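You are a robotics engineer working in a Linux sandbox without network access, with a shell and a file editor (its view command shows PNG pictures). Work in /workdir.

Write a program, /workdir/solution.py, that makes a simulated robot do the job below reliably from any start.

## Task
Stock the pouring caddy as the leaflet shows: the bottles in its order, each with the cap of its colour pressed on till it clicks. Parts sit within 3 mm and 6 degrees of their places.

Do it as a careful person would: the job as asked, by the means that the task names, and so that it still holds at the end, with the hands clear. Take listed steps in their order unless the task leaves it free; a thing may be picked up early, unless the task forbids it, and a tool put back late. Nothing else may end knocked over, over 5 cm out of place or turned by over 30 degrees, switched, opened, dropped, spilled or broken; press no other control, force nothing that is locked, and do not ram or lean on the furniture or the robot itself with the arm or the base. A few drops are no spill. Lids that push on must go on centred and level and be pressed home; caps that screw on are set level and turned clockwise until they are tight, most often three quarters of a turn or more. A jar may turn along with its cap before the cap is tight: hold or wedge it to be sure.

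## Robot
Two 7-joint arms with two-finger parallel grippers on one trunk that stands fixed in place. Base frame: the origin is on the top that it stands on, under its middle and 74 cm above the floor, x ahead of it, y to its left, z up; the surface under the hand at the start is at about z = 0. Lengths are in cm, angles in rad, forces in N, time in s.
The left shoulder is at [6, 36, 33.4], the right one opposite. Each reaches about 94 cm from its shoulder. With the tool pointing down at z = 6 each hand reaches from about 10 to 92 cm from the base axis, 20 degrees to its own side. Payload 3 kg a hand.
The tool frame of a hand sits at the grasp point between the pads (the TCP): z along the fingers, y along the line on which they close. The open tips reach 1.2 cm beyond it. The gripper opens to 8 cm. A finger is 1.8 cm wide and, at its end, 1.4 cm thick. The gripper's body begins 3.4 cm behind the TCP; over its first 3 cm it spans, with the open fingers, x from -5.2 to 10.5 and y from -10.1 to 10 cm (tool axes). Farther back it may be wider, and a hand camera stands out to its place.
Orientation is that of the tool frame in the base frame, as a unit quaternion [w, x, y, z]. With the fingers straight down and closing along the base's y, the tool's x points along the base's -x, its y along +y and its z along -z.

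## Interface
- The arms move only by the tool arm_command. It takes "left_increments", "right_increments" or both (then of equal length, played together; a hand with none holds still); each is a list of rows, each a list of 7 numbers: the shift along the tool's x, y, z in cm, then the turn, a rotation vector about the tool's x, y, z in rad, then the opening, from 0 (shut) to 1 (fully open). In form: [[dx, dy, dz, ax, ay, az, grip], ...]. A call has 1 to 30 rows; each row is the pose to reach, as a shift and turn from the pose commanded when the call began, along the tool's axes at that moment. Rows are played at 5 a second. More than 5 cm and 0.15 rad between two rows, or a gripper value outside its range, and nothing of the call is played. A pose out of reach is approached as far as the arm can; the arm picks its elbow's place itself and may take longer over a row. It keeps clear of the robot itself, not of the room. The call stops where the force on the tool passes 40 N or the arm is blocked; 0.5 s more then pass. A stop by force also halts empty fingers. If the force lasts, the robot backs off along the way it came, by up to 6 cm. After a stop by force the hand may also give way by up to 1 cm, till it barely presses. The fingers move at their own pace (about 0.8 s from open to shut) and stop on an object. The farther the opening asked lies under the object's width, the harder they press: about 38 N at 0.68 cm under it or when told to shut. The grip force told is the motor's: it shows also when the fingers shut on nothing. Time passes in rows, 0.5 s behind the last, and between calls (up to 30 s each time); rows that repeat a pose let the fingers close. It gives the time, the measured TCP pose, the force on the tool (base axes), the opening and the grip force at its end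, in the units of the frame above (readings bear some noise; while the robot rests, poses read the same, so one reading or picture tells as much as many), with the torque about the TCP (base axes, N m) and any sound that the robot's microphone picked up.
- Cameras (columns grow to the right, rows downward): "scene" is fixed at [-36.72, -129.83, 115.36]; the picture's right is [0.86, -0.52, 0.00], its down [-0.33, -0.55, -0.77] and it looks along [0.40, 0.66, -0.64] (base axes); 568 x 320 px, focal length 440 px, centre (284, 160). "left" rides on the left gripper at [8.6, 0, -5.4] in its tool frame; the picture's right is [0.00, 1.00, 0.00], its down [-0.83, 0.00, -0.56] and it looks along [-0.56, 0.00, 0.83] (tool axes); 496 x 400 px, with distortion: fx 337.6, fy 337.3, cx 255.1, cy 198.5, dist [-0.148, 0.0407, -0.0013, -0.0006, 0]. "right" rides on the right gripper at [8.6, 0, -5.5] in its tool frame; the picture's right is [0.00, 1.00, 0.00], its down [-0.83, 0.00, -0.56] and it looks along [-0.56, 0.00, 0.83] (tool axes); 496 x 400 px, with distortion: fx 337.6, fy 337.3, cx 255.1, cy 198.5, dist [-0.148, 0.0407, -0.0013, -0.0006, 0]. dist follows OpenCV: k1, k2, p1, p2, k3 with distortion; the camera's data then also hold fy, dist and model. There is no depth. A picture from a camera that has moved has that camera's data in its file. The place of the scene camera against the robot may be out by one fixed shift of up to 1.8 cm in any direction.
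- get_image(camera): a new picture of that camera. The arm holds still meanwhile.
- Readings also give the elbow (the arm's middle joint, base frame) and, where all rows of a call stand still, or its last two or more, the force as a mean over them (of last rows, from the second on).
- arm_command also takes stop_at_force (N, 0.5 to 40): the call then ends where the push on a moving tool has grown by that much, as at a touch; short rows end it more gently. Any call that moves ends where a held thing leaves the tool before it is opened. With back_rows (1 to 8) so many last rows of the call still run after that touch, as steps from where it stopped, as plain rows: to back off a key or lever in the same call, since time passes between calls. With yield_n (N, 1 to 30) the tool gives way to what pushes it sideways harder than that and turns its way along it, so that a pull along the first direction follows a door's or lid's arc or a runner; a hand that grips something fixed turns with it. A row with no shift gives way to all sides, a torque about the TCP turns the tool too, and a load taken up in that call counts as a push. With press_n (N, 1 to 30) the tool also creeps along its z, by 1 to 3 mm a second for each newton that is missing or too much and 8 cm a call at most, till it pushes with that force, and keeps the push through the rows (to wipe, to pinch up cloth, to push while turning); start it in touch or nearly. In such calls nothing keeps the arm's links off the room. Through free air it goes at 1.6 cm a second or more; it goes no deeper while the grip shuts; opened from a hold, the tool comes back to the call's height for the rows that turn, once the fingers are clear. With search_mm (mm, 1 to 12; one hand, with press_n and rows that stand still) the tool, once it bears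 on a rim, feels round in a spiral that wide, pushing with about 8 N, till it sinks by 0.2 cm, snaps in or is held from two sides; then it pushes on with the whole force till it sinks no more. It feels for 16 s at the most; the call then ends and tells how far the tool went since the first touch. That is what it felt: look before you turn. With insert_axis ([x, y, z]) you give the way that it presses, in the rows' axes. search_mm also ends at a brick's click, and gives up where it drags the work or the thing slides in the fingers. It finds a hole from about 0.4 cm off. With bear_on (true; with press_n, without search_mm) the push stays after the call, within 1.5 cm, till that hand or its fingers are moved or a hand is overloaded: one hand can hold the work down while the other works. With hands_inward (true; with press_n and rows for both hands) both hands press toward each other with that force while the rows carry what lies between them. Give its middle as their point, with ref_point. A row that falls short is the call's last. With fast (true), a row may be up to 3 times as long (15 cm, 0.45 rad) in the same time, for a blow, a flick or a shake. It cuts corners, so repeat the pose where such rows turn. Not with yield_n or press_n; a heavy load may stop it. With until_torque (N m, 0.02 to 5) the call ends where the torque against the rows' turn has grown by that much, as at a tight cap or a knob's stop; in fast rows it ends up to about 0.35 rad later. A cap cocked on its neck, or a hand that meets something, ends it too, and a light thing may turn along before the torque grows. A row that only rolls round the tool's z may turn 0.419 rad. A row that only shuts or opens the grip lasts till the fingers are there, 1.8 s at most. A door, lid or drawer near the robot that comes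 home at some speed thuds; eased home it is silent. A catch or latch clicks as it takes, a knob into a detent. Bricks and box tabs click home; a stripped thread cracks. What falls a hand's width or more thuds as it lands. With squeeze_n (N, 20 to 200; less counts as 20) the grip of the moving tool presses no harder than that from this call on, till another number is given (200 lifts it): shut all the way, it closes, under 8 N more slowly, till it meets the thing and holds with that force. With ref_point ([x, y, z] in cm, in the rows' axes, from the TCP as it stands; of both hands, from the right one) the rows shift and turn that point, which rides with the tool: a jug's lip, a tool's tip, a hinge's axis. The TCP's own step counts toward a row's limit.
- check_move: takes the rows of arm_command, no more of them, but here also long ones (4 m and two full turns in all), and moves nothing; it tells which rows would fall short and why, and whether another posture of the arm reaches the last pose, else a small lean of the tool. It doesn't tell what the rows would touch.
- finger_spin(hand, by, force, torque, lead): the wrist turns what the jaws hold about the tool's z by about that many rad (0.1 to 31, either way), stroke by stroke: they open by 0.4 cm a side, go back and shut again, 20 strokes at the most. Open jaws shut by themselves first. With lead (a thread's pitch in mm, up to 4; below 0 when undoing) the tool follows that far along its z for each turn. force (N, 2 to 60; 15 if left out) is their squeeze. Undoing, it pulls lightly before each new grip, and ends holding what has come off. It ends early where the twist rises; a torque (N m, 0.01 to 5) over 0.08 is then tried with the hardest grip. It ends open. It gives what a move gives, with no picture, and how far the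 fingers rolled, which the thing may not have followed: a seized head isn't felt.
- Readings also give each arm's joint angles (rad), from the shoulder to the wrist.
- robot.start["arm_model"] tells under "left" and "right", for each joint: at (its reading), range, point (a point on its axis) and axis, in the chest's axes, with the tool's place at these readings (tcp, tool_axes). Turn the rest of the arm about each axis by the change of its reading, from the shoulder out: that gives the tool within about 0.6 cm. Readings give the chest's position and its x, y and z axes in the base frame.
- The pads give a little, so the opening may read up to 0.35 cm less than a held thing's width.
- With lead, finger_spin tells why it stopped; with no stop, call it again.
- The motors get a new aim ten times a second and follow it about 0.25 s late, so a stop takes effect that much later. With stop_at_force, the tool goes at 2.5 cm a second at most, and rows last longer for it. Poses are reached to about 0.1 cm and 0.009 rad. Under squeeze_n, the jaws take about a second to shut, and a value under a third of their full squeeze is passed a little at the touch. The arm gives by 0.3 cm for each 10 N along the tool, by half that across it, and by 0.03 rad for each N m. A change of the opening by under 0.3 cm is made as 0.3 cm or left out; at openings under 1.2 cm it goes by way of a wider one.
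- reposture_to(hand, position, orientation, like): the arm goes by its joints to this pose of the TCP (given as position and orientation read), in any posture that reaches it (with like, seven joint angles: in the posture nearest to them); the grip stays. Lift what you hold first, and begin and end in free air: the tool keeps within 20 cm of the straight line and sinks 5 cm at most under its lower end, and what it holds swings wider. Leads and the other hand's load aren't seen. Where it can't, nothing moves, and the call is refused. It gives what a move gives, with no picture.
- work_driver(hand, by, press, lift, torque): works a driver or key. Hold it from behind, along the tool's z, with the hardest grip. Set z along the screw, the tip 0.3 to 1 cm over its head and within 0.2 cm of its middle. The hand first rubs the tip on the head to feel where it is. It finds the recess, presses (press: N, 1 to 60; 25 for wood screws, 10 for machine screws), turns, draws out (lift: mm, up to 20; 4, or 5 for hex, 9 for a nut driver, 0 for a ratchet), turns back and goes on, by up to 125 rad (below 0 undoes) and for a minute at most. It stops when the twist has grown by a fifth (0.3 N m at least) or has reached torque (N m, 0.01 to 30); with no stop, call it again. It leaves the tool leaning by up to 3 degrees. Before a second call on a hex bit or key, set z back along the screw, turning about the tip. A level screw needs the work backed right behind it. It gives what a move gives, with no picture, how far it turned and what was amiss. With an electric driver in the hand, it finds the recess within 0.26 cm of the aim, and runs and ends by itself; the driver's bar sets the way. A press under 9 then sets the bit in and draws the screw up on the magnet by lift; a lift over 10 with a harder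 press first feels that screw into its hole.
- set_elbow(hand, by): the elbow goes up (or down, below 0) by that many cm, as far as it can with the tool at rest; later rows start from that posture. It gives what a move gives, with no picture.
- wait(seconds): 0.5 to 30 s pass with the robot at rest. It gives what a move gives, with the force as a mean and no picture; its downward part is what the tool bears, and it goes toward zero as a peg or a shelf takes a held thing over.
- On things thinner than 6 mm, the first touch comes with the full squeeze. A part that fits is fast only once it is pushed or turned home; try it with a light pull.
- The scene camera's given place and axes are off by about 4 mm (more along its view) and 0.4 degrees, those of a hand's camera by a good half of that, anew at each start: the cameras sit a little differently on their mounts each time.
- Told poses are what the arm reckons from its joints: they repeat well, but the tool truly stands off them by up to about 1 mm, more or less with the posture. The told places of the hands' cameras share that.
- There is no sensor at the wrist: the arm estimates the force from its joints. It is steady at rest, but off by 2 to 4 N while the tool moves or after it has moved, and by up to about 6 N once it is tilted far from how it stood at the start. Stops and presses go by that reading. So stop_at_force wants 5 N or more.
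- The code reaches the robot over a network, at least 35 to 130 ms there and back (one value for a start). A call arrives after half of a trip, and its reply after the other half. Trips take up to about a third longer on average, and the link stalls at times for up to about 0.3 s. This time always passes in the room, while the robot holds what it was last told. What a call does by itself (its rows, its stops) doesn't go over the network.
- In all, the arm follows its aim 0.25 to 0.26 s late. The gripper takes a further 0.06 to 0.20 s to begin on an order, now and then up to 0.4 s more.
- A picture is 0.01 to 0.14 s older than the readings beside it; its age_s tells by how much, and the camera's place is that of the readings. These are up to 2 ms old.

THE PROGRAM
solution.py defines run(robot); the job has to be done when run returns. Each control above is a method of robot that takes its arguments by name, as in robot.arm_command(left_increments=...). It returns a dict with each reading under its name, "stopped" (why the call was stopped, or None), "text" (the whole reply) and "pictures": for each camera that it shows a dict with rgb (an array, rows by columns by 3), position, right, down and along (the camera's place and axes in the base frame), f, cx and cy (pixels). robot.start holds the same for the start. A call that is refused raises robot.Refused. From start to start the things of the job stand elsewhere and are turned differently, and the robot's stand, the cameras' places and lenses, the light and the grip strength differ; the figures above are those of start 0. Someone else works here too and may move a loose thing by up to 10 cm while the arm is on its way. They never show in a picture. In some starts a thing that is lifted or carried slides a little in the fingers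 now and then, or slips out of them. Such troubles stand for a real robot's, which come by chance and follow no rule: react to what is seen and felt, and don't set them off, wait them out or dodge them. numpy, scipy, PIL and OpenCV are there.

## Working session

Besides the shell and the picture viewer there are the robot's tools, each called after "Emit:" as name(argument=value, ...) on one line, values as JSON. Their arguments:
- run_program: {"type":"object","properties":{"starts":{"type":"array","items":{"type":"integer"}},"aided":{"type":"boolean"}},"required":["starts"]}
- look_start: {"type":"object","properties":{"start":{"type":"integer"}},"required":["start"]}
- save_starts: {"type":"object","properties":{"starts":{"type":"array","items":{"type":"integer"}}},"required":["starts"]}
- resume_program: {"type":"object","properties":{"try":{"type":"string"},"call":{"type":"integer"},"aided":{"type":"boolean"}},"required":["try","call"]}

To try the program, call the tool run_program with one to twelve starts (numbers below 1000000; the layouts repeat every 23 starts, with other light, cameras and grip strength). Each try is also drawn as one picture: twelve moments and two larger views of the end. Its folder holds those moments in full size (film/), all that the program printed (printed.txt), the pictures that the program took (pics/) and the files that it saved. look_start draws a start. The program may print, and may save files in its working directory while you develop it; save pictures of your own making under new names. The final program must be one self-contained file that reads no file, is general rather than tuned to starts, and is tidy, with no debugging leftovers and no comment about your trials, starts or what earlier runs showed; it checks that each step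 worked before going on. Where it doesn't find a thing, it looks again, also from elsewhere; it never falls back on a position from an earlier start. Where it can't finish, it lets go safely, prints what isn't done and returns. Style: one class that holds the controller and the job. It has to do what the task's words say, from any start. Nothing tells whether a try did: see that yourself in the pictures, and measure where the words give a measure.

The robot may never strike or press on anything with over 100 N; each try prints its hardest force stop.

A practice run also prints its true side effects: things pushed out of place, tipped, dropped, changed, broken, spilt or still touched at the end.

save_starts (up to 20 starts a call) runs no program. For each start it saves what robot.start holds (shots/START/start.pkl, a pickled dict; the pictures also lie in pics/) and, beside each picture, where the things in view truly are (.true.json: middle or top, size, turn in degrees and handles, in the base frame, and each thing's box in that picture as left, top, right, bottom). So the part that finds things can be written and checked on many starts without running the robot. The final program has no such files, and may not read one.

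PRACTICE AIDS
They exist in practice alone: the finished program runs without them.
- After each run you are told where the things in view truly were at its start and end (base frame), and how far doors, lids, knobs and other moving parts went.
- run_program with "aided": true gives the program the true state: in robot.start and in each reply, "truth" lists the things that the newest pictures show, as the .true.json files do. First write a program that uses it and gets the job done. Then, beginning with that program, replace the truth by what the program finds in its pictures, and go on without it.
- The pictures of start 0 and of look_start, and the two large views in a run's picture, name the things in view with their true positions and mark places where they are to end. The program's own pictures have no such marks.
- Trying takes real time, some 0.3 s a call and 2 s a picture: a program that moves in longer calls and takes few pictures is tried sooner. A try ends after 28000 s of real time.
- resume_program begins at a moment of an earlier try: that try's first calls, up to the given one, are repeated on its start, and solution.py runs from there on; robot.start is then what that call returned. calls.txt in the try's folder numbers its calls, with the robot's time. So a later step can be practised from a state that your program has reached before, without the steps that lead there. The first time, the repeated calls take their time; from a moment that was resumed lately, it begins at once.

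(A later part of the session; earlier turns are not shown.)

```bash
cd /workdir && cat src/60_seeing.py src/80_job.py
```

```text
    # ---- seeing

    def calibrate(self, hand, data):
        """Measures how the camera sits on its hand, from where it shows the open pads."""
        self.pad_views[hand].append(Picture(data, hand, np.eye(4), CAMERA, []))
        found = fit(Thing(PADS, "black", np.eye(4)), self.pad_views[hand], [], (0.14, 0.14, 0.3, 0.0015, 0.0015, 0.0015), CAMERA)
        if found.score > 0.5:
            self.mount[hand][:] = inverse(found.pose) @ CAMERA

    def picture(self, hand):
        self.call("wait", seconds=0.5)
        data = self.robot.get_image(camera=hand)["pictures"][hand]
        tool, gap = self.tool(hand), self.read(hand, "finger_gap")
        if gap > FULL_GAP - 0.05 and len(self.pad_views[hand]) < 5:
            self.calibrate(hand, data)
        arms = arm_solids(OTHER[hand], self.posture(OTHER[hand])) + arm_solids(hand, self.posture(hand), False)[:12]
        picture = Picture(data, hand, tool, self.mount[hand], finger_solids(tool, gap) + TRUNK + arms, self.wood[hand])
        picture.balance(self.solids())
        self.wood[hand] = picture.wood
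        return picture

    def look(self, points, distance, slants, headings=around(12), without=(), earlier=()):
        """A picture from the place that shows most of the points, away from where the earlier ones were taken."""
        eyes = np.array([shift(*points.mean(0)) @ turn("z", angle) @ turn("y", -slant) @ shift(z=distance)
                         for slant in slants for angle in headings]) @ DOWN @ turn("z", np.pi / 2)
        tools, solids = eyes @ inverse(CAMERA), self.solids(*without)
        shown = np.array([replace(self.pad_views["left"][0], tool=tool, robot=TRUNK + finger_solids(tool, FULL_GAP))
                         .shows(points, solids).mean() for tool in tools])
        view_costs = 8 * (1 - shown) + sum(4 * np.exp(-3 * norm(eyes[:, :3, 3] - old.eye) / distance) for old in earlier)
        for _ in range(4):
            options = []
            for hand in [self.load.hand] if self.load else HANDS:
                postures, index = solve_postures(hand, tools, 33)
                costs = self.effort(hand, postures) + view_costs[index]
                scene = self.scene(hand, self.parks(OTHER[hand])[0], CRUISE - 1.5)
                for batch in np.array_split(np.argsort(costs), len(costs) // 150 + 1) if len(costs) else ():
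                    free = batch[arm_room(hand, postures[batch], self.spheres(hand), *scene) > 1.5]
                    if len(free):
                        options.append((costs[free[0]], hand, postures[free[0]]))
                        break
            if options:
                _, hand, posture = min(options)
                with suppress(Setback):
                    self.travel(hand, posture, self.parks(OTHER[hand])[0])
                    return self.picture(hand)
        raise Setback("no place to look from")

    def overview(self, places, distance, slants=(0, 0.25, 0.5), earlier=()):
        """Pictures of the table around each of the places that can be looked at."""
        pictures = []
        for place in places:
            points = table_grid(np.subtract(place, 0.4 * distance), np.add(place, 0.45 * distance), 0.1 * distance).reshape(-1, 3)
            with suppress(Setback):
                pictures.append(self.look(points, distance, slants, earlier=earlier))
        return pictures

    def look_round(self, place, earlier=()):
        """Pictures of the table around a place from above and from two sides, other than the earlier ones."""
        pictures = []
        for slants in ((0, 0.25, 0.4), (0.5, 0.7), (0.5, 0.7)):
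            pictures += self.overview([place], 38, slants, [*earlier, *pictures])
        return pictures

    def move(self, thing, pose):
        """Notes a thing's pose, or with None that it is lost or lifted; what is in or on it goes along."""
        old, thing.pose = thing.pose, pose
        if old is not None:
            self.last_seen[thing] = carry(old, [thing.shape.middle])[0]
        for rider in self.things:
            if rider.base is thing and pose is not None and rider in self.done:
                self.move(rider, rider.goal)
            elif rider.base is thing and rider.pose is not None:
                self.move(rider, None if pose is None else pose @ inverse(old) @ rider.pose)

    def note(self, thing, sighting, base=None):
        """Takes a sighting for true if it is clear enough, and tells if it is; less will do in the thing's seat."""
        is_clear = sighting.score > thing.shape.sure * (0.7 if base and base is thing.host else 1)
        if is_clear:
            self.move(thing, sighting.pose)
            thing.base = base
        return is_clear

    def spot(self, thing, pictures, grid):
        """Searches the pictures for a thing in its usual rest somewhere on the grid; tells if it is there."""
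        solids = self.solids(thing)
        guesses = [replace(thing, pose=pose) for pose in likely_poses(thing, thing.shape.rests[0], pictures, grid, solids, 3)]
        return self.note(thing, best_of(sight(guess, pictures, solids, sliding(guess, 0.5)) for guess in guesses))

    def spot_leaflet(self, pictures, grid):
        """Finds the leaflet's stand by the strip of table that its foot covers."""
        covered = 1 - 2 * colour_map(pictures, "wood", grid, 0, self.solids())
        poses = best_footprints(covered, grid, LEAFLET.points, np.linspace(-0.3, 0.3, 31), 1)
        self.leaflet.pose = poses[0] if poses else None

    def spot_rack(self, pictures, grid):
        """Finds the rack by its dividers, and with it all that stands in it."""
        solids, sightings = self.solids(), []
        divider = Thing(DIVIDER, "teal")
        for pose in likely_poses(divider, shift(z=0.5), pictures, grid, solids, 2):
            pose = fit(replace(divider, pose=pose), pictures, solids, (0.4, 0.4, 0, 0, 0, 0.15)).pose
            for flip, slot in itertools.product((0, np.pi), RACK_SLOTS[:2]):
                guess = replace(self.rack, pose=pose @ turn("z", flip) @ inverse(slot))
                sightings.append(sight(guess, pictures, solids, (0.3, 0.3, 0, 0, 0, 0.06)))
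        if self.note(self.rack, best_of(sightings)):
            for thing, slot in zip((thing for thing in self.stock if thing.shape in (DIVIDER, STIRRER)), RACK_SLOTS):
                if thing.base is self.rack or thing not in self.last_seen:
                    thing.pose, thing.base = self.rack.pose @ slot, self.rack

    def survey(self):
        """Finds the caddy, then the leaflet, the stock and the bounds of the room."""
        pictures = []
        for place in itertools.product((27, 40, 15), (12, -15, 42, -42)):
            pictures += self.overview([place], 48)
            if pictures and self.spot(self.caddy, pictures, table_grid((0, -70), (60, 80))):
                break
        else:
            raise Setback("the caddy was not found")
        y = self.caddy.middle[1]
        self.grid = table_grid((-6, y - 70), (80, y + 70))
        places = [(x, y + side) for side, rows in zip((42, 14, -14, -42), itertools.cycle(((18, 50), (50, 18)))) for x in rows]
        pictures += self.overview(places, 46)
        self.move(self.caddy, fit(self.caddy, pictures, [], sliding(self.caddy, 0.3)).pose)
        near = self.grid[:, 40:-30]
        self.spot_leaflet(pictures, table_grid((36, y - 40), (64, y + 40)))
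        self.spot_rack(pictures, near)
        for thing in sorted(self.stock, key=lambda thing: (thing.shape is CAP, -thing.shape.sure)):
            if thing.shape not in (DIVIDER, STIRRER):
                self.spot(thing, pictures, near)
        self.faced = {thing for thing in self.stock if thing.shape is not CAP}
        self.free, room = chart_table(pictures, self.grid, self.solids())
        self.room_solids = room + (UNSEEN_ROOM[1:2] if self.leaflet.pose is None else [])

    def find(self, thing):
        """Looks for a lost thing: around where it was last, then all over the table, from ever new sides."""
        y, last = self.grid[..., 1].mean(), self.last_seen.get(thing)
        places = [] if last is None else [last[:2]] * 2
        pictures = []
        for place in places + [(x, y + side) for side in (0, 34, -34) for x in (52, 20)]:
            pictures += self.look_round(place, pictures)
            if pictures:
                self.locate(thing, pictures[-6:], table_grid(np.subtract(place, 24), np.add(place, 24)))
            if thing.pose is not None:
                if last is not None and norm(thing.middle - last) < 0.5:
                    self.faint.add(thing)
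                self.faced.discard(thing)
                self.given_up.discard(thing)
                return
        self.missed[thing].clear()
        self.given_up.add(thing)
        raise Setback(f"the {thing} was not found")

    def locate(self, thing, pictures, grid):
        """Notes where the pictures show a lost thing: in its seat, in the rack, or anyhow and anywhere on the grid."""
        if thing is self.caddy:
            self.spot(thing, pictures, self.grid)
        elif thing is self.rack or thing.shape in (DIVIDER, STIRRER) and thing not in self.last_seen:
            self.spot_rack(pictures, self.grid)
        else:
            alike = [solid for other in self.things if other.colour == thing.colour and other.pose is not None for solid in other.solids]
            seated, racked = self.sight_seated(thing, pictures), self.sight_racked(thing, pictures)
            best = clearest(best_of((seated, racked)), sight_fallen(thing, pictures, grid, self.solids(), alike, self.missed[thing]))
            if best is seated or best is racked:
                self.note(thing, best, thing.host if best is seated else self.rack)
            elif self.note(thing, best) and self.caddy.pose is not None:
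                is_sunk = Solids(self.caddy.solids).room(carry(best.pose[None], thing.shape.skin), np.zeros(1)) < -0.5
                thing.base = self.caddy if is_sunk and abs(best.pose[2, 2]) > 0.95 else None

    def find_lost(self, due):
        """Finds what has got lost, since it may be in the way; only the thing that is due must be found."""
        for thing in self.things:
            if thing.pose is None and not (self.load and self.load.thing is thing):
                if thing in (due, self.caddy):
                    self.find(thing)
                elif thing in self.last_seen and thing not in self.done | self.given_up:
                    with suppress(Setback):
                        self.find(thing)

    def sight_racked(self, thing, pictures):
        """The best sighting of the thing in a free slot of the rack."""
        slots = self.rack.pose @ RACK_SLOTS if self.rack.pose is not None and thing.shape in (DIVIDER, STIRRER) else ()
        taken = [other.pose[:3, 3] for other in self.stock if other.base is self.rack and other.pose is not None]
        return best_of(self.resight(replace(thing, pose=slot, base=self.rack), pictures, self.solids())
                       for slot in slots if all(norm(slot[:3, 3] - foot) > 2 for foot in taken))

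    def sight_seated(self, thing, pictures):
        """The best sighting of the thing in its seat or stuck on its way in."""
        def at(height, aside, along):
            spread = aside, aside, along, aside / 4, aside / 4, 0.02 * (thing.shape.spins < ROUND)
            return sight(replace(thing, pose=shift(z=height) @ thing.goal), pictures, self.solids(thing), spread)

        if not self.is_ready(thing):
            return best_of(())
        return clearest(best_of(at(0, aside, 0.05) for aside in (0.06, 0.12)), *(at(share * thing.shape.entry, 0.12, 0.4) for share in (0.5, 1)))

    def resight(self, thing, pictures, solids):
        """Looks for a thing close to where it is taken to be: leaning in the rack, slid on a level surface, or askew."""
        if thing.base is self.rack:
            return sight(thing, pictures, solids, (0.08, 0.04, 0.04, 0.025, 0.012, 0.01), thing.pose, TRUST)
        if thing.is_level:
            return sight(thing, pictures, solids, sliding(thing, 0.3), trust=TRUST)
        askew, level = sight(thing, pictures, solids, *tumbling(thing, 0.15), TRUST), laid_down(thing.shape, thing.pose)
        if thing.base or apart(thing.shape, thing.pose, level) > 1:
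            return askew
        return clearest(self.resight(replace(thing, pose=level), pictures, solids), askew)

    def review(self, picture, wanted):
        """Refits the wanted thing and the loose ones in a picture, and notices those that are gone from their places."""
        lost = []
        for thing in self.things:
            if thing.pose is None or thing is self.leaflet or thing.base and thing is not wanted:
                continue
            solids = self.solids(thing) + (self.held().solids if self.load else [])
            shown = picture.shows(thing.probes, solids)
            least = 0.7 if thing is not wanted else 0.05 if thing is self.caddy else 0.3
            if shown.mean() > least and norm(picture.eye - thing.middle) < 40:
                found = self.resight(thing, [picture], solids)
                is_bare = likeness(picture.tones(thing.probes[shown]), "wood").mean() > 0.6
                if found.score > 0.5 * thing.shape.sure:
                    self.move(thing, found.pose)
                elif shown.mean() > 0.7 and not thing.base and thing not in self.faint and (thing is wanted or is_bare):
                    lost.append(thing)
        for thing in lost:
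            self.move(thing, None)
        if lost:
            raise Setback(f"the {lost[0]} is no longer where it was")

    def face(self, thing):
        """Finds out on which side a hollow thing has its mouth, by looking at the sides that may have it."""
        shape, pictures = thing.shape, []
        twins = shift(*shape.middle) @ turn("y", around(shape.mouth.twins)) @ shift(*-shape.middle)
        evidence, headings = np.zeros(len(twins)), around(24)
        for _ in range(5):
            doubtful = twins[evidence > evidence.max() - 0.1]
            outwards = unit(carry(thing.pose @ doubtful, shape.mouth.rim).mean(1) - thing.middle)
            is_facing = ((turn("z", headings) @ turn("y", -0.7))[:, :3, 2] @ outwards.T).max(1) > 0.5
            if len(doubtful) == 1 or not is_facing.any():
                break
            pictures.append(self.look(thing.probes, 27, (0.6, 0.75), headings[is_facing], [thing], pictures))
            self.review(pictures[-1], thing)
            evidence += [openness(pictures[-1], replace(thing, pose=thing.pose @ twin), self.solids(thing)) for twin in twins]
        thing.pose = thing.pose @ twins[np.argmax(evidence)]
        self.faced.add(thing)

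    # ---- the job

    def is_ready(self, thing):
        """Tells if what the thing belongs in or on is in its own place."""
        return thing.host.pose is not None and (thing.host is self.caddy or thing.host in self.done)

    def is_seated(self, thing):
        """Tells if the thing was last seen in its seat."""
        if thing.pose is None or thing.base is not thing.host or thing.shape is CAP:
            return False
        off = inverse(thing.goal) @ thing.pose
        return norm(off[:3, 3]) < 0.35 and lean(off) < 0.09

    def recover(self):
        """Gets the hands clear of the table after a setback."""
        for hand in HANDS:
            if self.load and self.load.hand == hand:
                with suppress(Setback):
                    self.check_load()
            if not self.load and self.opening[hand] == 0:
                self.set_fingers(hand, max(self.read(hand, "finger_gap") + 0.8, 1.3))
            self.rise(hand)
            if not self.load and self.opening[hand] < FULL_GAP:
                self.set_fingers(hand, FULL_GAP)

    def check_seat(self, thing, pictures):
        """Counts the thing as done if the pictures show it in its seat; else it is stuck or lost."""
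        self.done.discard(thing)
        if not self.note(thing, self.sight_seated(thing, pictures), thing.host):
            self.move(thing, None)
        elif self.is_seated(thing):
            self.done.add(thing)
            self.move(thing, thing.goal)

    def step(self, thing):
        """Takes the thing one move nearer to its seat."""
        self.find_lost(thing)
        if not self.load and thing.shape.mouth and thing not in self.faced:
            self.face(thing)
        if self.is_seated(thing):
            self.done.add(thing)
            return
        if not self.load:
            self.take(thing)
        hand, is_due = self.load.hand, self.load.thing is thing
        self.deliver(thing)
        if is_due and thing.base and thing not in self.done:
            self.move(thing, None)
            picture = self.picture(hand)
            self.review(picture, self.caddy)
            self.check_seat(thing, [picture])

    def put_in(self, thing):
        """Works on a thing until it is in its seat, cannot be found or has been tried often enough."""
        self.setbacks = 0
        for _ in range(ATTEMPTS):
            try:
                self.step(thing)
            except Setback as setback:
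                print(f"{thing}: {setback}")
                self.setbacks, self.misses = self.setbacks + 1, self.misses + 1
                self.recover()
            if thing in self.done or {thing, self.caddy} & self.given_up:
                break
        if self.load:
            self.let_go()

    def inspect(self):
        """Checks that all that has been put in the caddy is still in its seat; a cap has been checked by its click."""
        if pictures := self.caddy.pose is not None and self.look_round(self.caddy.middle[:2]):
            self.note(self.caddy, sight(self.caddy, pictures, self.solids(self.caddy), sliding(self.caddy, 0.3)))
            for thing in self.stock:
                if thing in self.done and thing.shape is not CAP and self.is_ready(thing):
                    self.check_seat(thing, pictures)

    def start_up(self):
        """Lifts both hands and draws them back from whatever stands ahead."""
        for hand in HANDS:
            self.calibrate(hand, self.robot.start["pictures"][hand])
            pose = self.tool(hand)
            pose[2, 3] = max(pose[2, 3], 39)
            self.glide(hand, pose)
            pose[0, 3] = min(pose[0, 3], 44)
            self.glide(hand, pose)

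    def work(self):
        try:
            self.start_up()
            self.survey()
            for _ in range(PASSES):
                self.given_up.clear()
                for thing in self.stock:
                    if thing not in self.done and (thing.host is self.caddy or thing.host in self.done):
                        self.put_in(thing)
                self.inspect()
                if self.done == set(self.stock):
                    break
            for hand in HANDS:
                self.park(hand, self.parks(hand)[0])
        except Setback as setback:
            print(f"Stopped: {setback}")
            if self.load:
                self.let_go()
        for thing in self.stock:
            if thing not in self.done:
                print(f"Not done: the {thing} is not in its place.")


def run(robot):
    CaddyStocker(robot).work()
```

```bash
cd /workdir && cat src/70_handling.py
```

```text
    # ---- planning picks and places

    def obstacles(self, thing):
        """What a hand at the thing must keep clear of, the arms aside."""
        return Solids(TRUNK + [zone._replace(pad=BERTH - 0.2) for zone in FOOT_ZONES] + self.room_solids + self.solids(thing))

    def reach(self, hand, grip, thing, poses, costs=(0.0,), head_on=False):
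        """The cheapest way to hold the thing by that grip in one of the poses: from straight above, or head on along the fingers."""
        poses = (np.array(poses)[:, None] @ thing.shape.turns).reshape(-1, 4, 4)
        tools = poses @ grip.pose
        costs = np.repeat(costs, len(thing.shape.turns)) + grip.cost + 3 * np.abs(tools[:, 2, 1]) + self.rng.uniform(0, 0.7 * self.setbacks)
        lifts = -tools[:, :3, 2] if head_on else np.tile(UP, (len(tools), 1))
        usable = np.flatnonzero(is_over_table(tools, grip))
        if not len(usable):
            return None
        spheres, scene = hand_spheres(opening_for(grip)), self.obstacles(thing)
        for part, least, wanted in ((spheres[:len(HAND_SPHERES)], 0.25, 0.8), (spheres[len(HAND_SPHERES):], 0.05, 0.3)):
            centres = np.hstack([carry(tools[usable], part[:, :3]) + run * lifts[usable, None] for run in np.linspace(0, thing.shape.clearing, 3)])
            gaps = scene.room(centres, np.tile(part[:, 3], 3))
            costs[usable] += 3 * np.exp(-np.maximum(gaps, 0) / wanted)
            usable = usable[gaps > least]
            if not len(usable):
                return None
        postures, index = solve_postures(hand, tools[usable], 41)
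        costs = costs[usable[index]] + self.effort(hand, postures)
        order = np.argsort(costs)
        best = np.r_[order[:300], order[300::len(order) // 400 + 1]]
        chosen = usable[index[best]]
        for park in self.parks(OTHER[hand]) if len(best) else ():
            if found := self.descent(hand, grip, thing, park, postures[best], poses[chosen], lifts[chosen], costs[best]):
                return found
        return None

    def descent(self, hand, grip, thing, park, postures, poses, lifts, costs):
        """Of the postures that hold the thing in the poses, the cheapest to which the arm can come down."""
        scene, spheres = self.scene(hand, park, 0, thing), hand_spheres(opening_for(grip))
        gaps = arm_room(hand, postures, spheres[:7], *scene)
        if gaps.max() <= 0:
            return None
        postures, poses, lifts, costs = (values[gaps > 0] for values in (postures, poses, lifts, costs + 2 * np.exp(-np.maximum(gaps, 0) / 1.5)))
        loaded, tools = with_load(spheres, thing, grip), poses @ grip.pose
        full = CRUISE - (carry(tools[0], loaded[:, :3])[:, 2] - loaded[:, 3]).min()
        runs = np.linspace(0, max(full, 7), 13)[:, None, None]
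        beyond = np.maximum(runs - thing.shape.clearing, 0)
        is_beyond = beyond.ravel() > 0
        outward = unit((tools - ARM_FOOT[hand])[:, :3, 3] * (1, 1, 0))
        for extra, slant in enumerate((0 * outward, -tools[:, :3, 2] * (1, 1, 0), outward, 2 * outward - 0.5 * UP, np.eye(3)[0] + 0 * outward)):
            paths, counts = follow(hand, postures, shifts((runs - beyond) * lifts + beyond * (UP + slant)) @ tools)
            totals, found = costs + 0.15 * (len(runs) - counts), []
            hopeful = [option for option in np.argsort(totals) if counts[option] > 4]
            for option in hopeful[:8] + hopeful[8::6]:
                if found and totals[option] > min(found)[0]:
                    break
                path, steps = paths[option, :counts[option]], slice(counts[option])
                gaps = np.where(is_beyond[steps], arm_room(hand, path, loaded, *scene), arm_room(hand, path, spheres, *scene))
                to_thing = arm_room(hand, path, spheres, Solids(replace(thing, pose=poses[option]).solids))
                is_open = np.cumprod((gaps > np.linspace(-0.2, 0.8, 13)[steps]) & (to_thing > -0.1)) > 0
                tops = np.flatnonzero(is_open & is_beyond[steps] & (np.minimum(gaps, to_thing) > 1.5))
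                if len(tops) and is_open[4]:
                    sums = costs[option] + 0.15 * (len(runs) - 1 - tops) + np.maximum.accumulate(self.aversion(hand, path))[tops]
                    found.append((sums.min(), option, tops[np.argmin(sums)]))
            if found:
                cost, option, top = min(found)
                return Reach(cost + min(extra, 1), hand, grip, poses[option], paths[option, top], park, lifts[option])
        return None

    def snatches(self, cap):
        """Ways to get a cap out of a corner with a loose grip, whichever way it lies: random tries, of which the roomiest breed."""
        low, high = np.array([(0, -1.1, -0.9, 0.5), (2 * np.pi, 1.1, 0.9, 0.85)])
        grip = Grip(shift(z=1.8) @ DOWN, 2.8, 5, True)
        spheres, scene = hand_spheres(opening_for(grip)), self.obstacles(cap)
        tries = self.rng.uniform(low, high, (2500, 4))
        for count in (80, 60, 0):
            yaws, tilts, offsets, heights = tries.T
            tools = shift(*cap.middle) @ turn("z", yaws) @ shifts(np.c_[offsets, 0 * offsets, heights]) @ turn("y", tilts) @ DOWN
            gaps = scene.room(carry(tools, spheres[:, :3]), spheres[:, 3]) - 9 * ~is_over_table(tools, grip)
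            order = np.argsort(-np.minimum(gaps, 0.6) - self.rng.uniform(0, 0.1, len(gaps)))
            tries = np.clip(tries[order[:count]].repeat(12, 0) + self.rng.normal(size=(12 * count, 4)) * (0.1, 0.07, 0.15, 0.1), low, high)
        stand_in, chosen = replace(cap, shape=replace(CAP, spins=1)), order[:240]
        poses, costs = tools[chosen] @ inverse(grip.pose), 3 * offsets[chosen] ** 2 + 3 * (heights[chosen] - 0.5)
        found = filter(None, (self.reach(hand, grip, stand_in, poses[part::2], costs[part::2], True) for hand in HANDS for part in (0, 1)))
        return [pick._replace(pose=cap.pose, grip=grip._replace(pose=inverse(cap.pose) @ pick.pose @ grip.pose)) for pick in found]

    def reach_seat(self, hand, grip, thing):
        """Like reach, for the thing's seat; what slides in far may be let go above it."""
        if grip.loose or not self.is_ready(thing):
            return None
        drops = np.arange(0, max(thing.shape.entry - 1.5, 0.1), 0.5)
        return self.reach(hand, grip, thing, [shift(z=drop) @ thing.goal for drop in drops], drops)

    def free_places(self, thing, avoid=()):
        """Places on the table where the thing can be put down, the roomy ones near the caddy first."""
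        clearance = CELL * ndimage.distance_transform_edt(np.pad(self.free, 1))[1:-1:10, 1:-1:10].ravel()
        places = self.grid[::10, ::10].reshape(-1, 3)
        around_it = Solids(self.solids(thing) + TRUNK + FOOT_ZONES + [drum(14, 0, 5, shift(*place)) for place in avoid])
        clearance = np.minimum(clearance, around_it.room(places[:, None] + UP, np.array([7.0])) + 7)
        order = np.argsort(0.5 * norm(places - self.caddy.middle) - 4 * clearance + np.abs(places[:, 0] - 35))
        chosen = []
        for place in places[order][clearance[order] > min(thing.shape.radius, 4) + 2]:
            if all(norm(place - other) > 9 for other in chosen):
                chosen.append(place)
        return chosen[:10]

    def reach_stopover(self, hand, grip, thing, avoid=()):
        """A way to put the thing down: best so that it can be seated from there, else as near to its usual rest as may be."""
        finishers, options = self.finishers(thing), []
        rank = thing.shape.best_rest(grip)
        for place in self.free_places(thing, avoid):
            for rest in thing.shape.rests[rank:max(rank + 1, 2)]:
                for angle in around(1 if thing.shape.spins == ROUND and abs(rest[2, 2]) > 0.9 else 8):
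                    pose = shift(*place) @ turn("z", angle) @ rest
                    if put := self.reach(hand, grip, thing, [pose]):
                        takes = filter(None, (self.reach(*finisher, thing, [pose], head_on=True) for finisher in finishers))
                        options.append(put._replace(cost=put.cost + min((take.cost for take in takes), default=30 + rest[2, 2] ** 2)))
            if sum(option.cost < 30 or rank or not finishers for option in options) > 2:
                break
        return min(options, key=lambda option: option.cost, default=None)

    def finishers(self, thing):
        """The hands and the usual grips with which the thing can be seated."""
        return [(hand, grip) for hand in HANDS for grip in thing.shape.grips if self.reach_seat(hand, grip, thing)]

    def plan_pick(self, thing, avoid=()):
        """The best way to take the thing: so that it can be seated at once, else, or to clear some places, for a stopover."""
        picks = []
        for choice in (thing.shape.grips, thing.shape.spare_grips):
            direct = []
            for grip, hand in itertools.product(sorted(choice, key=lambda grip: grip.cost), HANDS):
                if direct and 2 * grip.cost + 2 > min(direct)[0]:
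                    break
                if norm(((thing.pose @ grip.pose)[:3, 3] - thing.middle)[:2]) > thing.shape.lever:
                    continue
                if pick := self.reach(hand, grip, thing, [thing.pose], head_on=thing.base is None):
                    picks.append(pick)
                    if put := not avoid and self.reach_seat(hand, grip, thing):
                        direct.append((pick.cost + put.cost, len(picks) - 1))
            if direct:
                return picks[min(direct)[1]]
            if any(pick.cost < 9 and not thing.shape.best_rest(pick.grip) for pick in picks):
                break
        else:
            if thing.shape is CAP:
                picks += self.snatches(thing)
        for pick in sorted(picks, key=lambda pick: pick.cost + 6 * thing.shape.best_rest(pick.grip))[:6]:
            if self.reach_stopover(pick.hand, pick.grip, thing, avoid):
                return pick
        return None

    # ---- picking and placing

    def held(self):
        """The load, as it is now in the hand."""
        return replace(self.load.thing, pose=self.tool(self.load.hand) @ inverse(self.load.grip.pose))

    def settle(self, hand, goal, point, tolerance):
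        """Nudges the tool until a point that rides with it is where it would be with the tool at the goal."""
        for _ in range(4):
            tool = self.tool(hand)
            miss = (carry(goal, [point]) - carry(tool, [point]))[0]
            if norm(miss * (1, 1, 0.4)) < tolerance:
                break
            self.glide(hand, shift(*0.8 * miss) @ tool)

    def check_load(self):
        thing, hand, grip = self.load
        if not max(grip.width - (1.5 if grip.loose else 0.5), 0.08) < self.read(hand, "finger_gap") < grip.width + 0.3:
            self.last_seen[thing] = self.held().middle
            self.load = None
            raise Setback(f"the {thing} is not in the fingers")

    def pick(self, thing, way):
        _, hand, grip, pose, posture, park, lift = way
        hold, clearing = inverse(thing.pose) @ pose @ grip.pose, thing.shape.clearing
        self.travel(hand, posture, park)
        self.review(self.picture(hand), thing)
        if norm((thing.pose @ hold - pose @ grip.pose)[:3, 3]) > 1.2:
            raise Setback(f"the {thing} has shifted")
        self.opening[hand] = opening_for(grip)
        self.come_down(hand, thing.pose @ hold, lift, clearing)
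        self.review(self.picture(hand), thing)
        goal = thing.pose @ hold
        self.approach(hand, shift(*(clearing - 0.5) * lift) @ goal, goal, stride=0.7, stop_at_force=7)
        self.settle(hand, goal, np.zeros(3), 0.13)
        slack = inverse(goal) @ self.tool(hand)
        self.set_fingers(hand, 0, squeeze_n=thing.shape.squeeze)
        self.load = Load(thing, hand, grip._replace(pose=grip.pose @ shift(slack[0, 3], 0, slack[2, 3])))
        self.missed[thing].append(thing.pose)
        self.move(thing, None)
        thing.base, self.misses = None, 0
        self.check_load()
        self.missed[thing].clear()
        self.rise(hand)
        self.check_load()

    def aim(self, host):
        """Looks at the load and at what it goes into, and corrects where both are taken to be."""
        thing, hand, grip = self.load
        picture = self.picture(hand)
        self.check_load()
        spin = 0.01 * (thing.shape.spins < ROUND)
        axes = shift(*picture.tool[:3, 3]) @ turn("z", heading(picture.tool[:3, 1]) - np.pi / 2)
        kept, slid = (0.015, 0.015, 0.02, 0.008, 0.012, spin), (0.06, 0.03, 0.5, 0.01, 0.04, spin)
        found = clearest(*(sight(self.held(), [picture], self.solids(), spread, axes, TRUST) for spread in (kept, slid)))
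        if found.score > 0.4 * thing.shape.sure and not grip.loose:
            self.load = Load(thing, hand, grip._replace(pose=inverse(found.pose) @ picture.tool))
        self.review(picture, self.caddy)
        if host and host.base:
            spread = np.add(sliding(host, 0.04), (0, 0, 0.02, 0, 0, 0))
            self.move(host, fit(host, [picture], self.solids(host) + self.held().solids, spread).pose)

    def edge_in(self, rim):
        """Works a sharp-edged load over the rim, one corner first; where that meets the rim, it tries a little to the side."""
        thing, hand, grip = self.load
        corners, steps = (np.array(column) for column in zip(*thing.shape.ways_in))
        tools = rim @ steps @ grip.pose
        canted = follow(hand, np.tile(self.posture(hand), (len(tools), 1)), [tools[:, 1]] * 2)[0][:, -1]
        gaps = np.minimum(arm_room(hand, canted, hand_spheres(grip.width), *self.scene(hand, self.posture(OTHER[hand]), 0)), 20 * limit_room(canted).min(1) - 0.5)
        best = np.argmax(np.minimum(gaps, 1) - 0.1 * norm((corners - grip.pose[:3, 3])[:, :2]) + self.rng.uniform(0, 0.7 * self.misses, len(gaps)))
        if gaps[best] < 0:
            return
        aside = unit(np.cross(UP, rim[:3, :3] @ corners[best]))
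        for offset in (0, 0.09, -0.09, 0.18, -0.18):
            goal = shift(*offset * aside) @ tools[best, 0]
            self.approach(hand, shift(z=0.4 * bool(offset)) @ self.tool(hand), goal, stride=0.7)
            self.settle(hand, goal, carry(inverse(grip.pose), [corners[best]])[0], 0.045)
            _, dipped, pressed, upright, centred = tools[best] @ inverse(tools[best, 0]) @ self.tool(hand)
            if not self.glide(hand, dipped, stride=0.2, stop_at_force=6):
                self.glide(hand, pressed, stride=0.2, start=dipped)
                if not self.glide(hand, upright, centred, stride=0.2, start=pressed, stop_at_force=12):
                    return
                break
        raise Setback(f"the {thing} does not go in")

    def lower(self, pose, force):
        """Lowers the load to that pose or until it meets that force, and tells how far it stays off."""
        hand = self.load.hand
        self.glide(hand, shift(z=pose[2, 3] - self.held().pose[2, 3] - 0.1) @ self.tool(hand), stride=0.4, stop_at_force=force)
        self.check_load()
        off = (self.held().pose - pose)[:3, 3]
        return off[2] if norm(off[:2]) < 0.7 else np.inf

    def slide_in(self, pose, entry):
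        """Lowers the load to that pose; where it meets a rim, it feels for the opening."""
        thing, hand, _ = self.load
        slack = np.clip(entry / 2, 0.4, 0.8)
        if (height := self.lower(pose, 7)) > slack:
            if height > entry - 0.6 > 0:
                self.play(hand, np.zeros((2, 6)), press_n=8, search_mm=min(4 + 2 * self.misses, 9), insert_axis=(-self.tool(hand)[2, :3]).tolist())
                self.check_load()
            if self.lower(pose, 14) > (slack if entry else 1.4):
                raise Setback(f"the {thing} does not go in")

    def press_on(self):
        """Presses the cap in the fingers down, ever harder, until it clicks."""
        cap, hand, _ = self.load
        for force in (22, 30, 37):
            if "snap" not in self.heard:
                self.glide(hand, shift(z=-1.8) @ self.tool(hand), stride=0.15, stop_at_force=force)
        if "snap" not in self.heard:
            raise Setback(f"the {cap} has not clicked")

    def place(self, put, host):
        """Brings the load down as planned, into the host or onto the table, and lets go."""
        thing, hand, _ = self.load
        local = inverse(host.pose) @ put.pose if host else put.pose
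        entry = thing.shape.entry - (put.pose - thing.goal)[2, 3] if host else 0
        self.travel(hand, put.posture, put.park)
        for height in (thing.shape.clearing, entry + 0.35 if host else 1.5):
            self.aim(host)
            pose = host.pose @ local if host else local
            self.come_down(hand, pose @ self.load.grip.pose, UP, height)
        if host and thing.shape.corner and self.misses != 2:
            self.edge_in(shift(z=entry) @ pose)
        else:
            self.settle(hand, shift(z=height) @ pose @ self.load.grip.pose, inverse(self.load.grip.pose)[:3, 3], 0.045 if host else 0.3)
        self.heard = ""
        self.slide_in(pose, entry)
        if host and thing.shape is CAP:
            self.press_on()
            self.done.add(thing)
        self.release(thing.goal if host else pose, host)

    def release(self, pose, base):
        """Lets go of the load, which is in that pose, and takes the hand up."""
        thing, hand, grip = self.load
        self.set_fingers(hand, opening_for(grip))
        self.load, thing.base = None, base
        self.move(thing, pose)
        self.rise(hand)
        self.set_fingers(hand, FULL_GAP)

    def let_go(self):
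        """Sets the load down as it is held: on a free place if the arm gets there, else where it is."""
        thing, hand, grip = self.load
        grounded = shift(z=-carry(self.held().pose, thing.shape.points)[:, 2].min()) @ self.held().pose
        centred = shift(*-self.held().middle[:2]) @ grounded
        poses = [shift(*place) @ turn("z", angle) @ centred for place in self.free_places(thing)[:4] for angle in around(4)]
        with suppress(Setback):
            if put := poses and self.reach(hand, grip, thing, poses, np.zeros(len(poses))):
                self.travel(hand, put.posture, put.park)
                grounded = put.pose
        with suppress(Setback):
            self.come_down(hand, grounded @ grip.pose, UP, 0, stop_at_force=7)
        self.release(self.held().pose, None)
        self.move(thing, None)

    def take(self, thing):
        """Picks the thing up or, if it is hemmed in, the nearest of its neighbours that can be moved."""
        loose = [other for other in self.stock if other.pose is not None and other.base is None and other is not thing]
        for other in [thing] + sorted(loose, key=lambda other: norm(other.middle - thing.middle)):
            if norm(other.middle - thing.middle) < 22 and (way := self.plan_pick(other, [] if other is thing else [thing.middle])):
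                return self.pick(other, way)
        raise Setback(f"neither hand can take the {thing} to its place")

    def deliver(self, due):
        """Seats the load if it is the thing that is due and the grip allows it, else puts it down on the table."""
        thing, hand, grip = self.load
        seat = thing is due and self.reach_seat(hand, grip, thing)
        avoid = [] if thing is due else [due.middle]
        if stopover := (not seat or self.misses > 2) and self.reach_stopover(hand, grip, thing, avoid):
            self.place(stopover, None)
        elif seat:
            self.place(seat, thing.host)
        else:
            raise Setback(f"there is no place for the {thing}")
```

```bash
cd /workdir && ls runs | tail -14 && ls runs/$(ls runs | tail -1) && cat dev/st.py dev/t53.py dev/ed.py && cat dev/hook.py | head -120
```

```text
017_start5
017_start6
018_start0
018_start10
018_start11
018_start14
018_start19
018_start2
018_start22
018_start3
018_start4
018_start7
018_start8
018_start9
calls.txt
film
film.png
log.txt
pics
printed.txt
rec.pkl
solution.py
"restore(RUN, n): controller as it was at the last step start <= n"
from v import *
import time
_runs={}
def restore(run,n):
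    R=_runs.get(run) or _runs.setdefault(run,Run(run)); n=max(k for k in R.states if k<=n); st=R.states[n]
    c=CaddyStocker(type('R',(),dict(start=st['reading']))); T=c.things
    for t,(pose,base) in zip(T,st['things']): t.pose,t.base=pose,None if base is None else T[base]
    c.mount,c.wood,c.opening=st['mount'],st['wood'],dict(st['opening'])
    c.done,c.last_seen={T[i] for i in st['done']},{T[i]:v for i,v in st['last_seen'].items()}
    c.room_solids=[Solid(*s) for s in st['room']]; c.grid=table_grid(st['grid'][0],st['grid'][1]+CELL/2)
    c.free=np.unpackbits(st['free'])[:c.grid[...,0].size].reshape(c.grid.shape[:2]).astype(bool)
    c.pad_views={h:[Picture({**st['data'],'rgb':np.zeros((400,496,3),np.uint8)},'left',np.eye(4),CAMERA,[])]*5 for h in HANDS}
    return c
def show(r): return r and f"{r.hand} lean {np.degrees(lean(r.pose@r.grip.pose@DOWN)):.0f} w{r.grip.width} cost {r.cost:.1f} q{r.posture}"
def topview(c,path='/workdir/pics/m.png',S=7,marks=()):
    lo=c.grid[0,0,:2]; hi=c.grid[-1,-1,:2]; g=table_grid(lo,hi,1/S*2)
    im=cv2.resize(np.uint8(c.free*60+120),g.shape[1::-1],interpolation=0)[...,None].repeat(3,2)
    for z,col in ((0.8,(230,200,120)),(4.5,(200,120,60)),(8,(200,40,40)),(20,(60,0,90))):
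        r=Solids(c.solids()+c.room_solids+TRUNK).room((g+z*UP).reshape(-1,1,3),np.zeros(1)).reshape(g.shape[:2]); im[r<0]=col
    for m in marks: cv2.circle(im,tuple(np.int32((np.array(m[:2])-lo)[::-1]*S/2)),7,(0,255,0),1)
    im=cv2.resize(im[::-1,::-1],None,fx=1.6,fy=1.6); cv2.imwrite(path,im[...,::-1]); return im
from v import *
full=Part(lathe((0.85,0),(0.85,2.15),(0.65,2.4)))
B=replace(CAP,parts=[full,Part(lathe((0.85,0),(0.85,2.15)),None)])
T={'A':[],'B':[]};F={'A':[],'B':[]}
for d in sorted(glob.glob('/workdir/runs/014_*')):
    R=Run(d.split('/')[-1]); n0=min(R.states); P=[R.picture(n) for n in R.shots if n<=n0]
    c=R.world([n for n in R.shots if n>n0][0]); y=c.caddy.middle[1]; grid=table_grid((-6,y-70),(80,y+70))[:,40:-30]
    for t in c.stock[6:12]:
        if t.pose is None: continue
        solids=c.solids(t)
        for pose in likely_poses(t,CAP.rests[0],P,grid,solids,3):
            for k,sh in (('A',CAP),('B',B)):
                g=Thing(sh,t.colour,pose); f=sight(g,P,solids,sliding(g,0.5))
                (T if norm(replace(g,pose=f.pose).middle-t.middle)<1 else F)[k].append(f.score)
for k in 'AB': print(k,'true',np.percentile(T[k],[0,2,10,50]),len(T[k]),'false',np.sort(F[k])[::-1][:6],len(F[k]))
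def sub(p, old, new, count=1):
    p='/workdir/src/'+p; s=open(p).read(); assert old in s, (p, old[:60]); open(p,'w').write(s.replace(old,new,count))
def cut(p, a, b, new):
    p='/workdir/src/'+p; s=open(p).read(); i=s.index(a); j=s.index(b,i) if b else len(s); open(p,'w').write(s[:i]+new+s[j:])


# ==== DEV HOOK (not in the final build)
import pickle as _pickle, time as _time, traceback as _tb, base64 as _b64, zlib as _zlib
np.set_printoptions(precision=2, suppress=True, linewidth=220)
_LOG = open("log.txt", "w", buffering=1) if __name__ != "__off__" else None
_print = print
def print(*a): _print(*a, file=_LOG)
_NAMES = {"caddy": "pouring caddy", "split cup": "split cup", "divider": "cup divider", "stirrer": "paint stirrer",
          "measuring cup": "measuring cup", "strainer": "flower strainer", "canvas": "small black canvas"}


class _Recorder:
    def __init__(self, robot, first=0):
        self._r, self.log, self.n = robot, [], first
        self.Refused, self.start = robot.Refused, robot.start
        self.log.append(("start", {}, self.slim(robot.start)))
        self.truth = robot.start.get("truth")
        self.first = first

    @staticmethod
    def slim(r):
        r = dict(r)
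        if r.get("pictures"):
            r["pictures"] = {c: {k: v for k, v in p.items() if k != "rgb"} for c, p in r["pictures"].items()}
        return r

    def __getattr__(self, name):
        def f(**kw):
            self.n += 1
            try:
                r = getattr(self._r, name)(**kw)
            except self._r.Refused as e:
                self.log.append((name, kw, str(e))); print(f"  [{self.n}] REFUSED", name, str(e)[:150])
                raise
            self.log.append((name, kw, self.slim(r)))
            if r.get("truth") is not None: self.truth = r["truth"]
            if r.get("stopped"): print(f"  [{self.n}] STOP {name}: {r['stopped'].split('; the commanded')[0].replace('the force on the tool changed by as much as was asked', 'touch')}")
            if r.get("heard"): print(f"  [{self.n}] HEARD {r['heard']}")
            for line in (r.get("text") or "").split("\n"):
                if line and not line.startswith(("clock", "left", "right", "chest", "stops so far", "heard")) and name != "get_image" and "stopped" not in line[:10].lower(): print(f"  [{self.n}] TEXT {line[:200]}")
            return r
        return f


_clearest, _scores = clearest, []
def clearest(*s):
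    _scores.append(np.array([x.score for x in s])); return _clearest(*s)


_openness, _open = openness, []
def openness(*a):
    _open.append(_openness(*a)); return _open[-1]


class _Dev(CaddyStocker):
    current = None
    notes, states, t0 = [], {}, _time.time()

    def say(self, *a):
        print(f"  [{self.robot.n}]", *a)

    def true_of(self, thing, near):
        name = _NAMES.get(thing.shape.name) or f"{thing.colour} {'paint bottle' if thing.shape is BOTTLE else 'spout cap'}"
        T = [t for t in self.robot.truth or [] if t["name"] == name]
        return min(T, key=lambda t: norm(np.array(t["centre"]) - near), default=None)

    def err(self, thing):
        if thing is None or thing.pose is None: return ""
        t = self.true_of(thing, thing.middle)
        return f"{thing} err {thing.middle - t['centre']} tilt {t['tilt']}" if t else ""

    def plain(self):
        index = lambda t: None if t is None else self.things.index(t)
        return dict(things=[(t.pose, index(t.base)) for t in self.things], mount={h: m.copy() for h, m in self.mount.items()},
                    load=self.load and (index(self.load.thing), self.load.hand, tuple(self.load.grip)), wood=dict(self.wood))

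    def picture(self, hand):
        p = super().picture(hand)
        self.notes.append((self.robot.n, self.plain()))
        return p

    def plan_pick(self, thing, avoid=()):
        t = _time.process_time(); r = super().plan_pick(thing, avoid)
        if not r: return self.say(f"no pick for {thing} {thing.middle}")
        self.say(f"pick {thing} {thing.middle} {r.hand} lean {np.degrees(lean(r.pose @ r.grip.pose @ DOWN)):.0f} w{r.grip.width} cost {r.cost:.1f} q{r.posture} cpu {_time.process_time() - t:.1f}")
        return r

    def resight(self, thing, picture, solids):
        r = super().resight(thing, picture, solids)
        if thing is self.current or r.score < 0.6 * thing.shape.sure or thing is self.caddy and norm((r.pose - thing.pose)[:3, 3]) > 0.15: self.say(f"resight {thing} {r.score:.2f} d {six_of(inverse(thing.pose) @ r.pose) * (1, 1, 1, 57.3, 57.3, 57.3)}")
        return r

    def settle(self, hand, goal, point, tolerance):
        n = self.robot.n; super().settle(hand, goal, point, tolerance)
        self.say(f"settle x{self.robot.n - n} miss {(carry(goal, [point]) - carry(self.tool(hand), [point]))[0]} rot {six_of(inverse(goal) @ self.tool(hand))[3:] * 57.3}", self.err(self.current) if not self.load else "")

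    def aim(self, host):
        g = self.load.grip.pose; h = host and host.pose
        _scores.clear(); super().aim(host)
        d = six_of(inverse(self.load.grip.pose) @ g)
        self.say(f"aim {_scores[0]} gap {self.read(self.load.hand, 'finger_gap'):.2f} dgrip {d[:3]} {d[3:] * 57.3} dhost {host and (host.pose - h)[:3, 3]}", self.err(self.held()), self.err(host))

    def place(self, put, host):
        self.say(f"put {'seat' if host else 'stopover'} {put.pose[:3, 3]} cost {put.cost:.1f} q{put.posture}")
        super().place(put, host)

    def set_fingers(self, hand, opening, **options):
        if self.load and opening > 0:
            self.say(f"release at {self.held().pose[:3, 3] - self.load.thing.goal[:3, 3]} F {self.read(hand, 'wrist_force')}")
        super().set_fingers(hand, opening, **options)

    def edge_in(self, rim):
        self._rim = rim
        try: super().edge_in(rim)
        finally: self._rim = None

    _rim = None
    def glide(self, hand, *goals, **options):
        r = super().glide(hand, *goals, **options)
```

```bash
cd /workdir && sed -n 120,200p dev/hook.py && cat dev/v.py | head -70
```

```text
        r = super().glide(hand, *goals, **options)
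        if r and "falls short" in r: self.say("SHORT", six_of(inverse(goals[-1]) @ self.tool(hand)), self.posture(hand))
        if self._rim is not None and options.get("stride") == 0.2:
            d = six_of(inverse(self._rim) @ self.held().pose); g = six_of(inverse(self._rim) @ goals[-1] @ inverse(self.load.grip.pose))
            self.say(f"edge at {d[:3]} {(d[3:] * 57.3).round(1)} lag {(d - g)[:3]} F {self._rim[:3, :3].T @ self.read(hand, 'wrist_force')}")
        return r

    def check_seat(self, thing, pictures):
        super().check_seat(thing, pictures)
        self.say("seated", thing, thing in self.done, _scores[-1], self._fit.pose is not None and six_of(inverse(thing.goal) @ self._fit.pose) * (1, 1, 1, 57.3, 57.3, 57.3), self.err(thing) if len(pictures) == 1 else "")

    def sight_seated(self, thing, pictures):
        self._fit = super().sight_seated(thing, pictures); return self._fit

    def locate(self, thing, pictures, grid):
        t = _time.process_time(); _scores.append(None); super().locate(thing, pictures, grid)
        self.say("locate", thing, _scores[-1], thing.pose is not None and f"{thing.middle} lean {np.degrees(lean(thing.pose)):.0f} level {thing.is_level} base {thing.base}", self.err(thing), f"cpu {_time.process_time() - t:.0f}")

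    def face(self, thing):
        _open.clear(); old = thing.pose; super().face(thing)
        self.say("face", thing, np.array(_open), f"lean {np.degrees(lean(old)):.0f} -> {np.degrees(lean(thing.pose)):.0f}", self.err(thing))

    def inspect(self):
        print(f"== [{self.robot.n}] inspect"); self.current = None; super().inspect()

    def step(self, thing):
        self.current = thing
        if not self.load:
            st = self.plain(); index = self.things.index
            st.update(reading={k: v for k, v in self.reading.items() if k not in ("pictures", "truth")}, opening=dict(self.opening), done=[index(t) for t in self.done], faced=[index(t) for t in self.faced],
                      last_seen={index(t): v for t, v in self.last_seen.items()}, room=[tuple(s) for s in self.room_solids], grid=(self.grid[0, 0], self.grid[-1, -1]), free=np.packbits(self.free),
                      data={k: v for k, v in self.pad_views["left"][0].data.items() if k != "rgb"}, thing=index(thing))
            self.states[self.robot.n] = st
        print(f"== [{self.robot.n}] t={self.reading['clock']:.0f} real={_time.time() - self.t0:.0f} {thing}")
        super().step(thing)

    def restore(self, st):
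        T = self.things
        for t, (pose, base) in zip(T, st["things"]): t.pose, t.base = pose, None if base is None else T[base]
        self.load = st["load"] and Load(T[st["load"][0]], st["load"][1], Grip(*st["load"][2]))
        self.mount, self.wood, self.opening = st["mount"], st["wood"], st["opening"]
        self.reading = {**st["reading"], **self.reading}
        self.done, self.last_seen = {T[i] for i in st["done"]}, {T[i]: v for i, v in st["last_seen"].items()}
        self.faced = {T[i] for i in st['faced']} if 'faced' in st else {t for t in self.stock if t.shape is not CAP}
        self.room_solids = [Solid(*s) for s in st["room"]]
        self.grid = table_grid(st["grid"][0], st["grid"][1] + CELL / 2)
        self.free = np.unpackbits(st["free"])[:self.grid[..., 0].size].reshape(self.grid.shape[:2]).astype(bool)
        view = Picture({**st["data"], "rgb": np.zeros((400, 496, 3), np.uint8)}, "left", np.eye(4), CAMERA, [])
        self.pad_views = {h: [view] * 5 for h in HANDS}

    def start_up(self):
        if not _STATE: super().start_up()

    def survey(self):
        if _STATE: return self.restore(_STATE)
        super().survey()
        print("survey: missing", [str(t) for t in self.things if t.pose is None], "caddy", self.caddy.middle)

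    def put_in(self, thing):
        i = self.stock.index(thing)
        if thing in self.done or _STATE and i + 3 < _STATE["thing"]: return
        if _ONLY is None or i in _ONLY: super().put_in(thing)

    def work(self):
        global PASSES
        if _ONLY is not None: PASSES = 1
        super().work()


def run(robot):
    r = _Recorder(robot, _FIRST)
    c = _Dev(r)
    try:
        c.work()
    except Exception:
        _tb.print_exc(file=_LOG); _tb.print_exc(file=__import__("sys").stdout)
    _print("not done:", [str(t) for t in c.stock if t not in c.done])
    _print(f"END calls {r.n} t={c.reading['clock']:.0f} real={_time.time() - c.t0:.0f} cpu={_time.process_time():.0f}")
    _pickle.dump(dict(log=r.log, first=r.first, notes=c.notes, states=c.states), open("rec.pkl", "wb"))


"v.py RUN a:b|i,j cols scale [crop=x0,y0,x1,y1] [draw] : montage of a run's pictures -> pics/m.png"
from lib import *
import os
class Run:
    def __init__(s,name):
        s.dir=sorted(glob.glob(f'/workdir/runs/{name}'))[-1]; d=pickle.load(open(s.dir+'/rec.pkl','rb')); s.log,s.first,s.notes,s.states=d['log'],d['first'],dict(d['notes']),d['states']
        s.files=sorted((f for f in glob.glob(s.dir+'/pics/*.png') if not os.path.basename(f).startswith('000')),key=lambda f:int(os.path.basename(f).split('_')[0]))
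        s.shots=[i+s.first for i,(n,k,r) in enumerate(s.log) if n=='get_image']; s.files=s.files[-len(s.shots):]
    def reading(s,n):
        rd={}
        for nm,k,r in s.log[:n-s.first+1]:
            if isinstance(r,dict): rd.update(r)
        return rd
    def world(s,n):
        st=s.notes[n]; c=CaddyStocker(type('R',(),dict(start=s.reading(n))))
        for t,(p,b) in zip(c.things,st['things']): t.pose,t.base=p,None if b is None else c.things[b]
        c.mount,c.wood=st['mount'],st['wood']; c.load=st['load'] and Load(c.things[st['load'][0]],st['load'][1],Grip(*st['load'][2]))
        for h in HANDS: c.opening[h]=float(c.read(h,'finger_gap'))
        return c
    def picture(s,n):
        c=s.world(n); h=s.log[n-s.first][1]['camera']; d=dict(s.log[n-s.first][2]['pictures'][h]); d['rgb']=cv2.imread(s.files[s.shots.index(n)])[...,::-1].copy()
        T=c.tool(h); arms=arm_solids(OTHER[h],c.posture(OTHER[h]))+arm_solids(h,c.posture(h),False)[:12]
        return Picture(d,h,T,c.mount[h],finger_solids(T,c.read(h,'finger_gap'))+TRUNK+arms,c.wood[h])
    def truth(s,n): return s.log[n-s.first][2].get('truth')
    def pick(s,spec):
        if ':' in spec: a,b=map(int,spec.split(':')); return [n for n in s.shots if a<=n<=b]
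        return [min(s.shots,key=lambda n:abs(n-int(k))) for k in spec.split(',')]
if __name__=='__main__':
    R=Run(sys.argv[1]); ims=[]; sc=float(sys.argv[4]); o=dict((a+'=').split('=')[:2] for a in sys.argv[5:])
    for n in R.pick(sys.argv[2]):
        P=R.picture(n); c=R.world(n)
        T=[t for t in c.things if t.pose is not None and t is not c.leaflet]+([c.held()] if c.load and c.load.hand==P.hand else []) if 'draw' in o else []
        im=cv2.resize(P.data['rgb'],None,fx=sc,fy=sc,interpolation=cv2.INTER_CUBIC if sc>1 else cv2.INTER_AREA)
        for t in T:
            if P.shows(t.probes).any():
                pts=outline(P,t,c.solids(t))[0]
                for u in (P.project(pts)+.5)*sc-.5 if len(pts) else []: cv2.circle(im,tuple(np.int32(u*16)),10,(0,255,0),-1,shift=4)
        im=np.ascontiguousarray(im[::-1,::-1])
        if 'crop' in o: x0,y0,x1,y1=(int(int(v)*sc) for v in o['crop'].split(',')); im=im[y0:y1,x0:x1].copy()
        cv2.putText(im,str(n),(3,14),0,.5,(255,0,0),1); ims.append(im)
    mont(ims,int(sys.argv[3]),'/workdir/pics/m.png',1)
```

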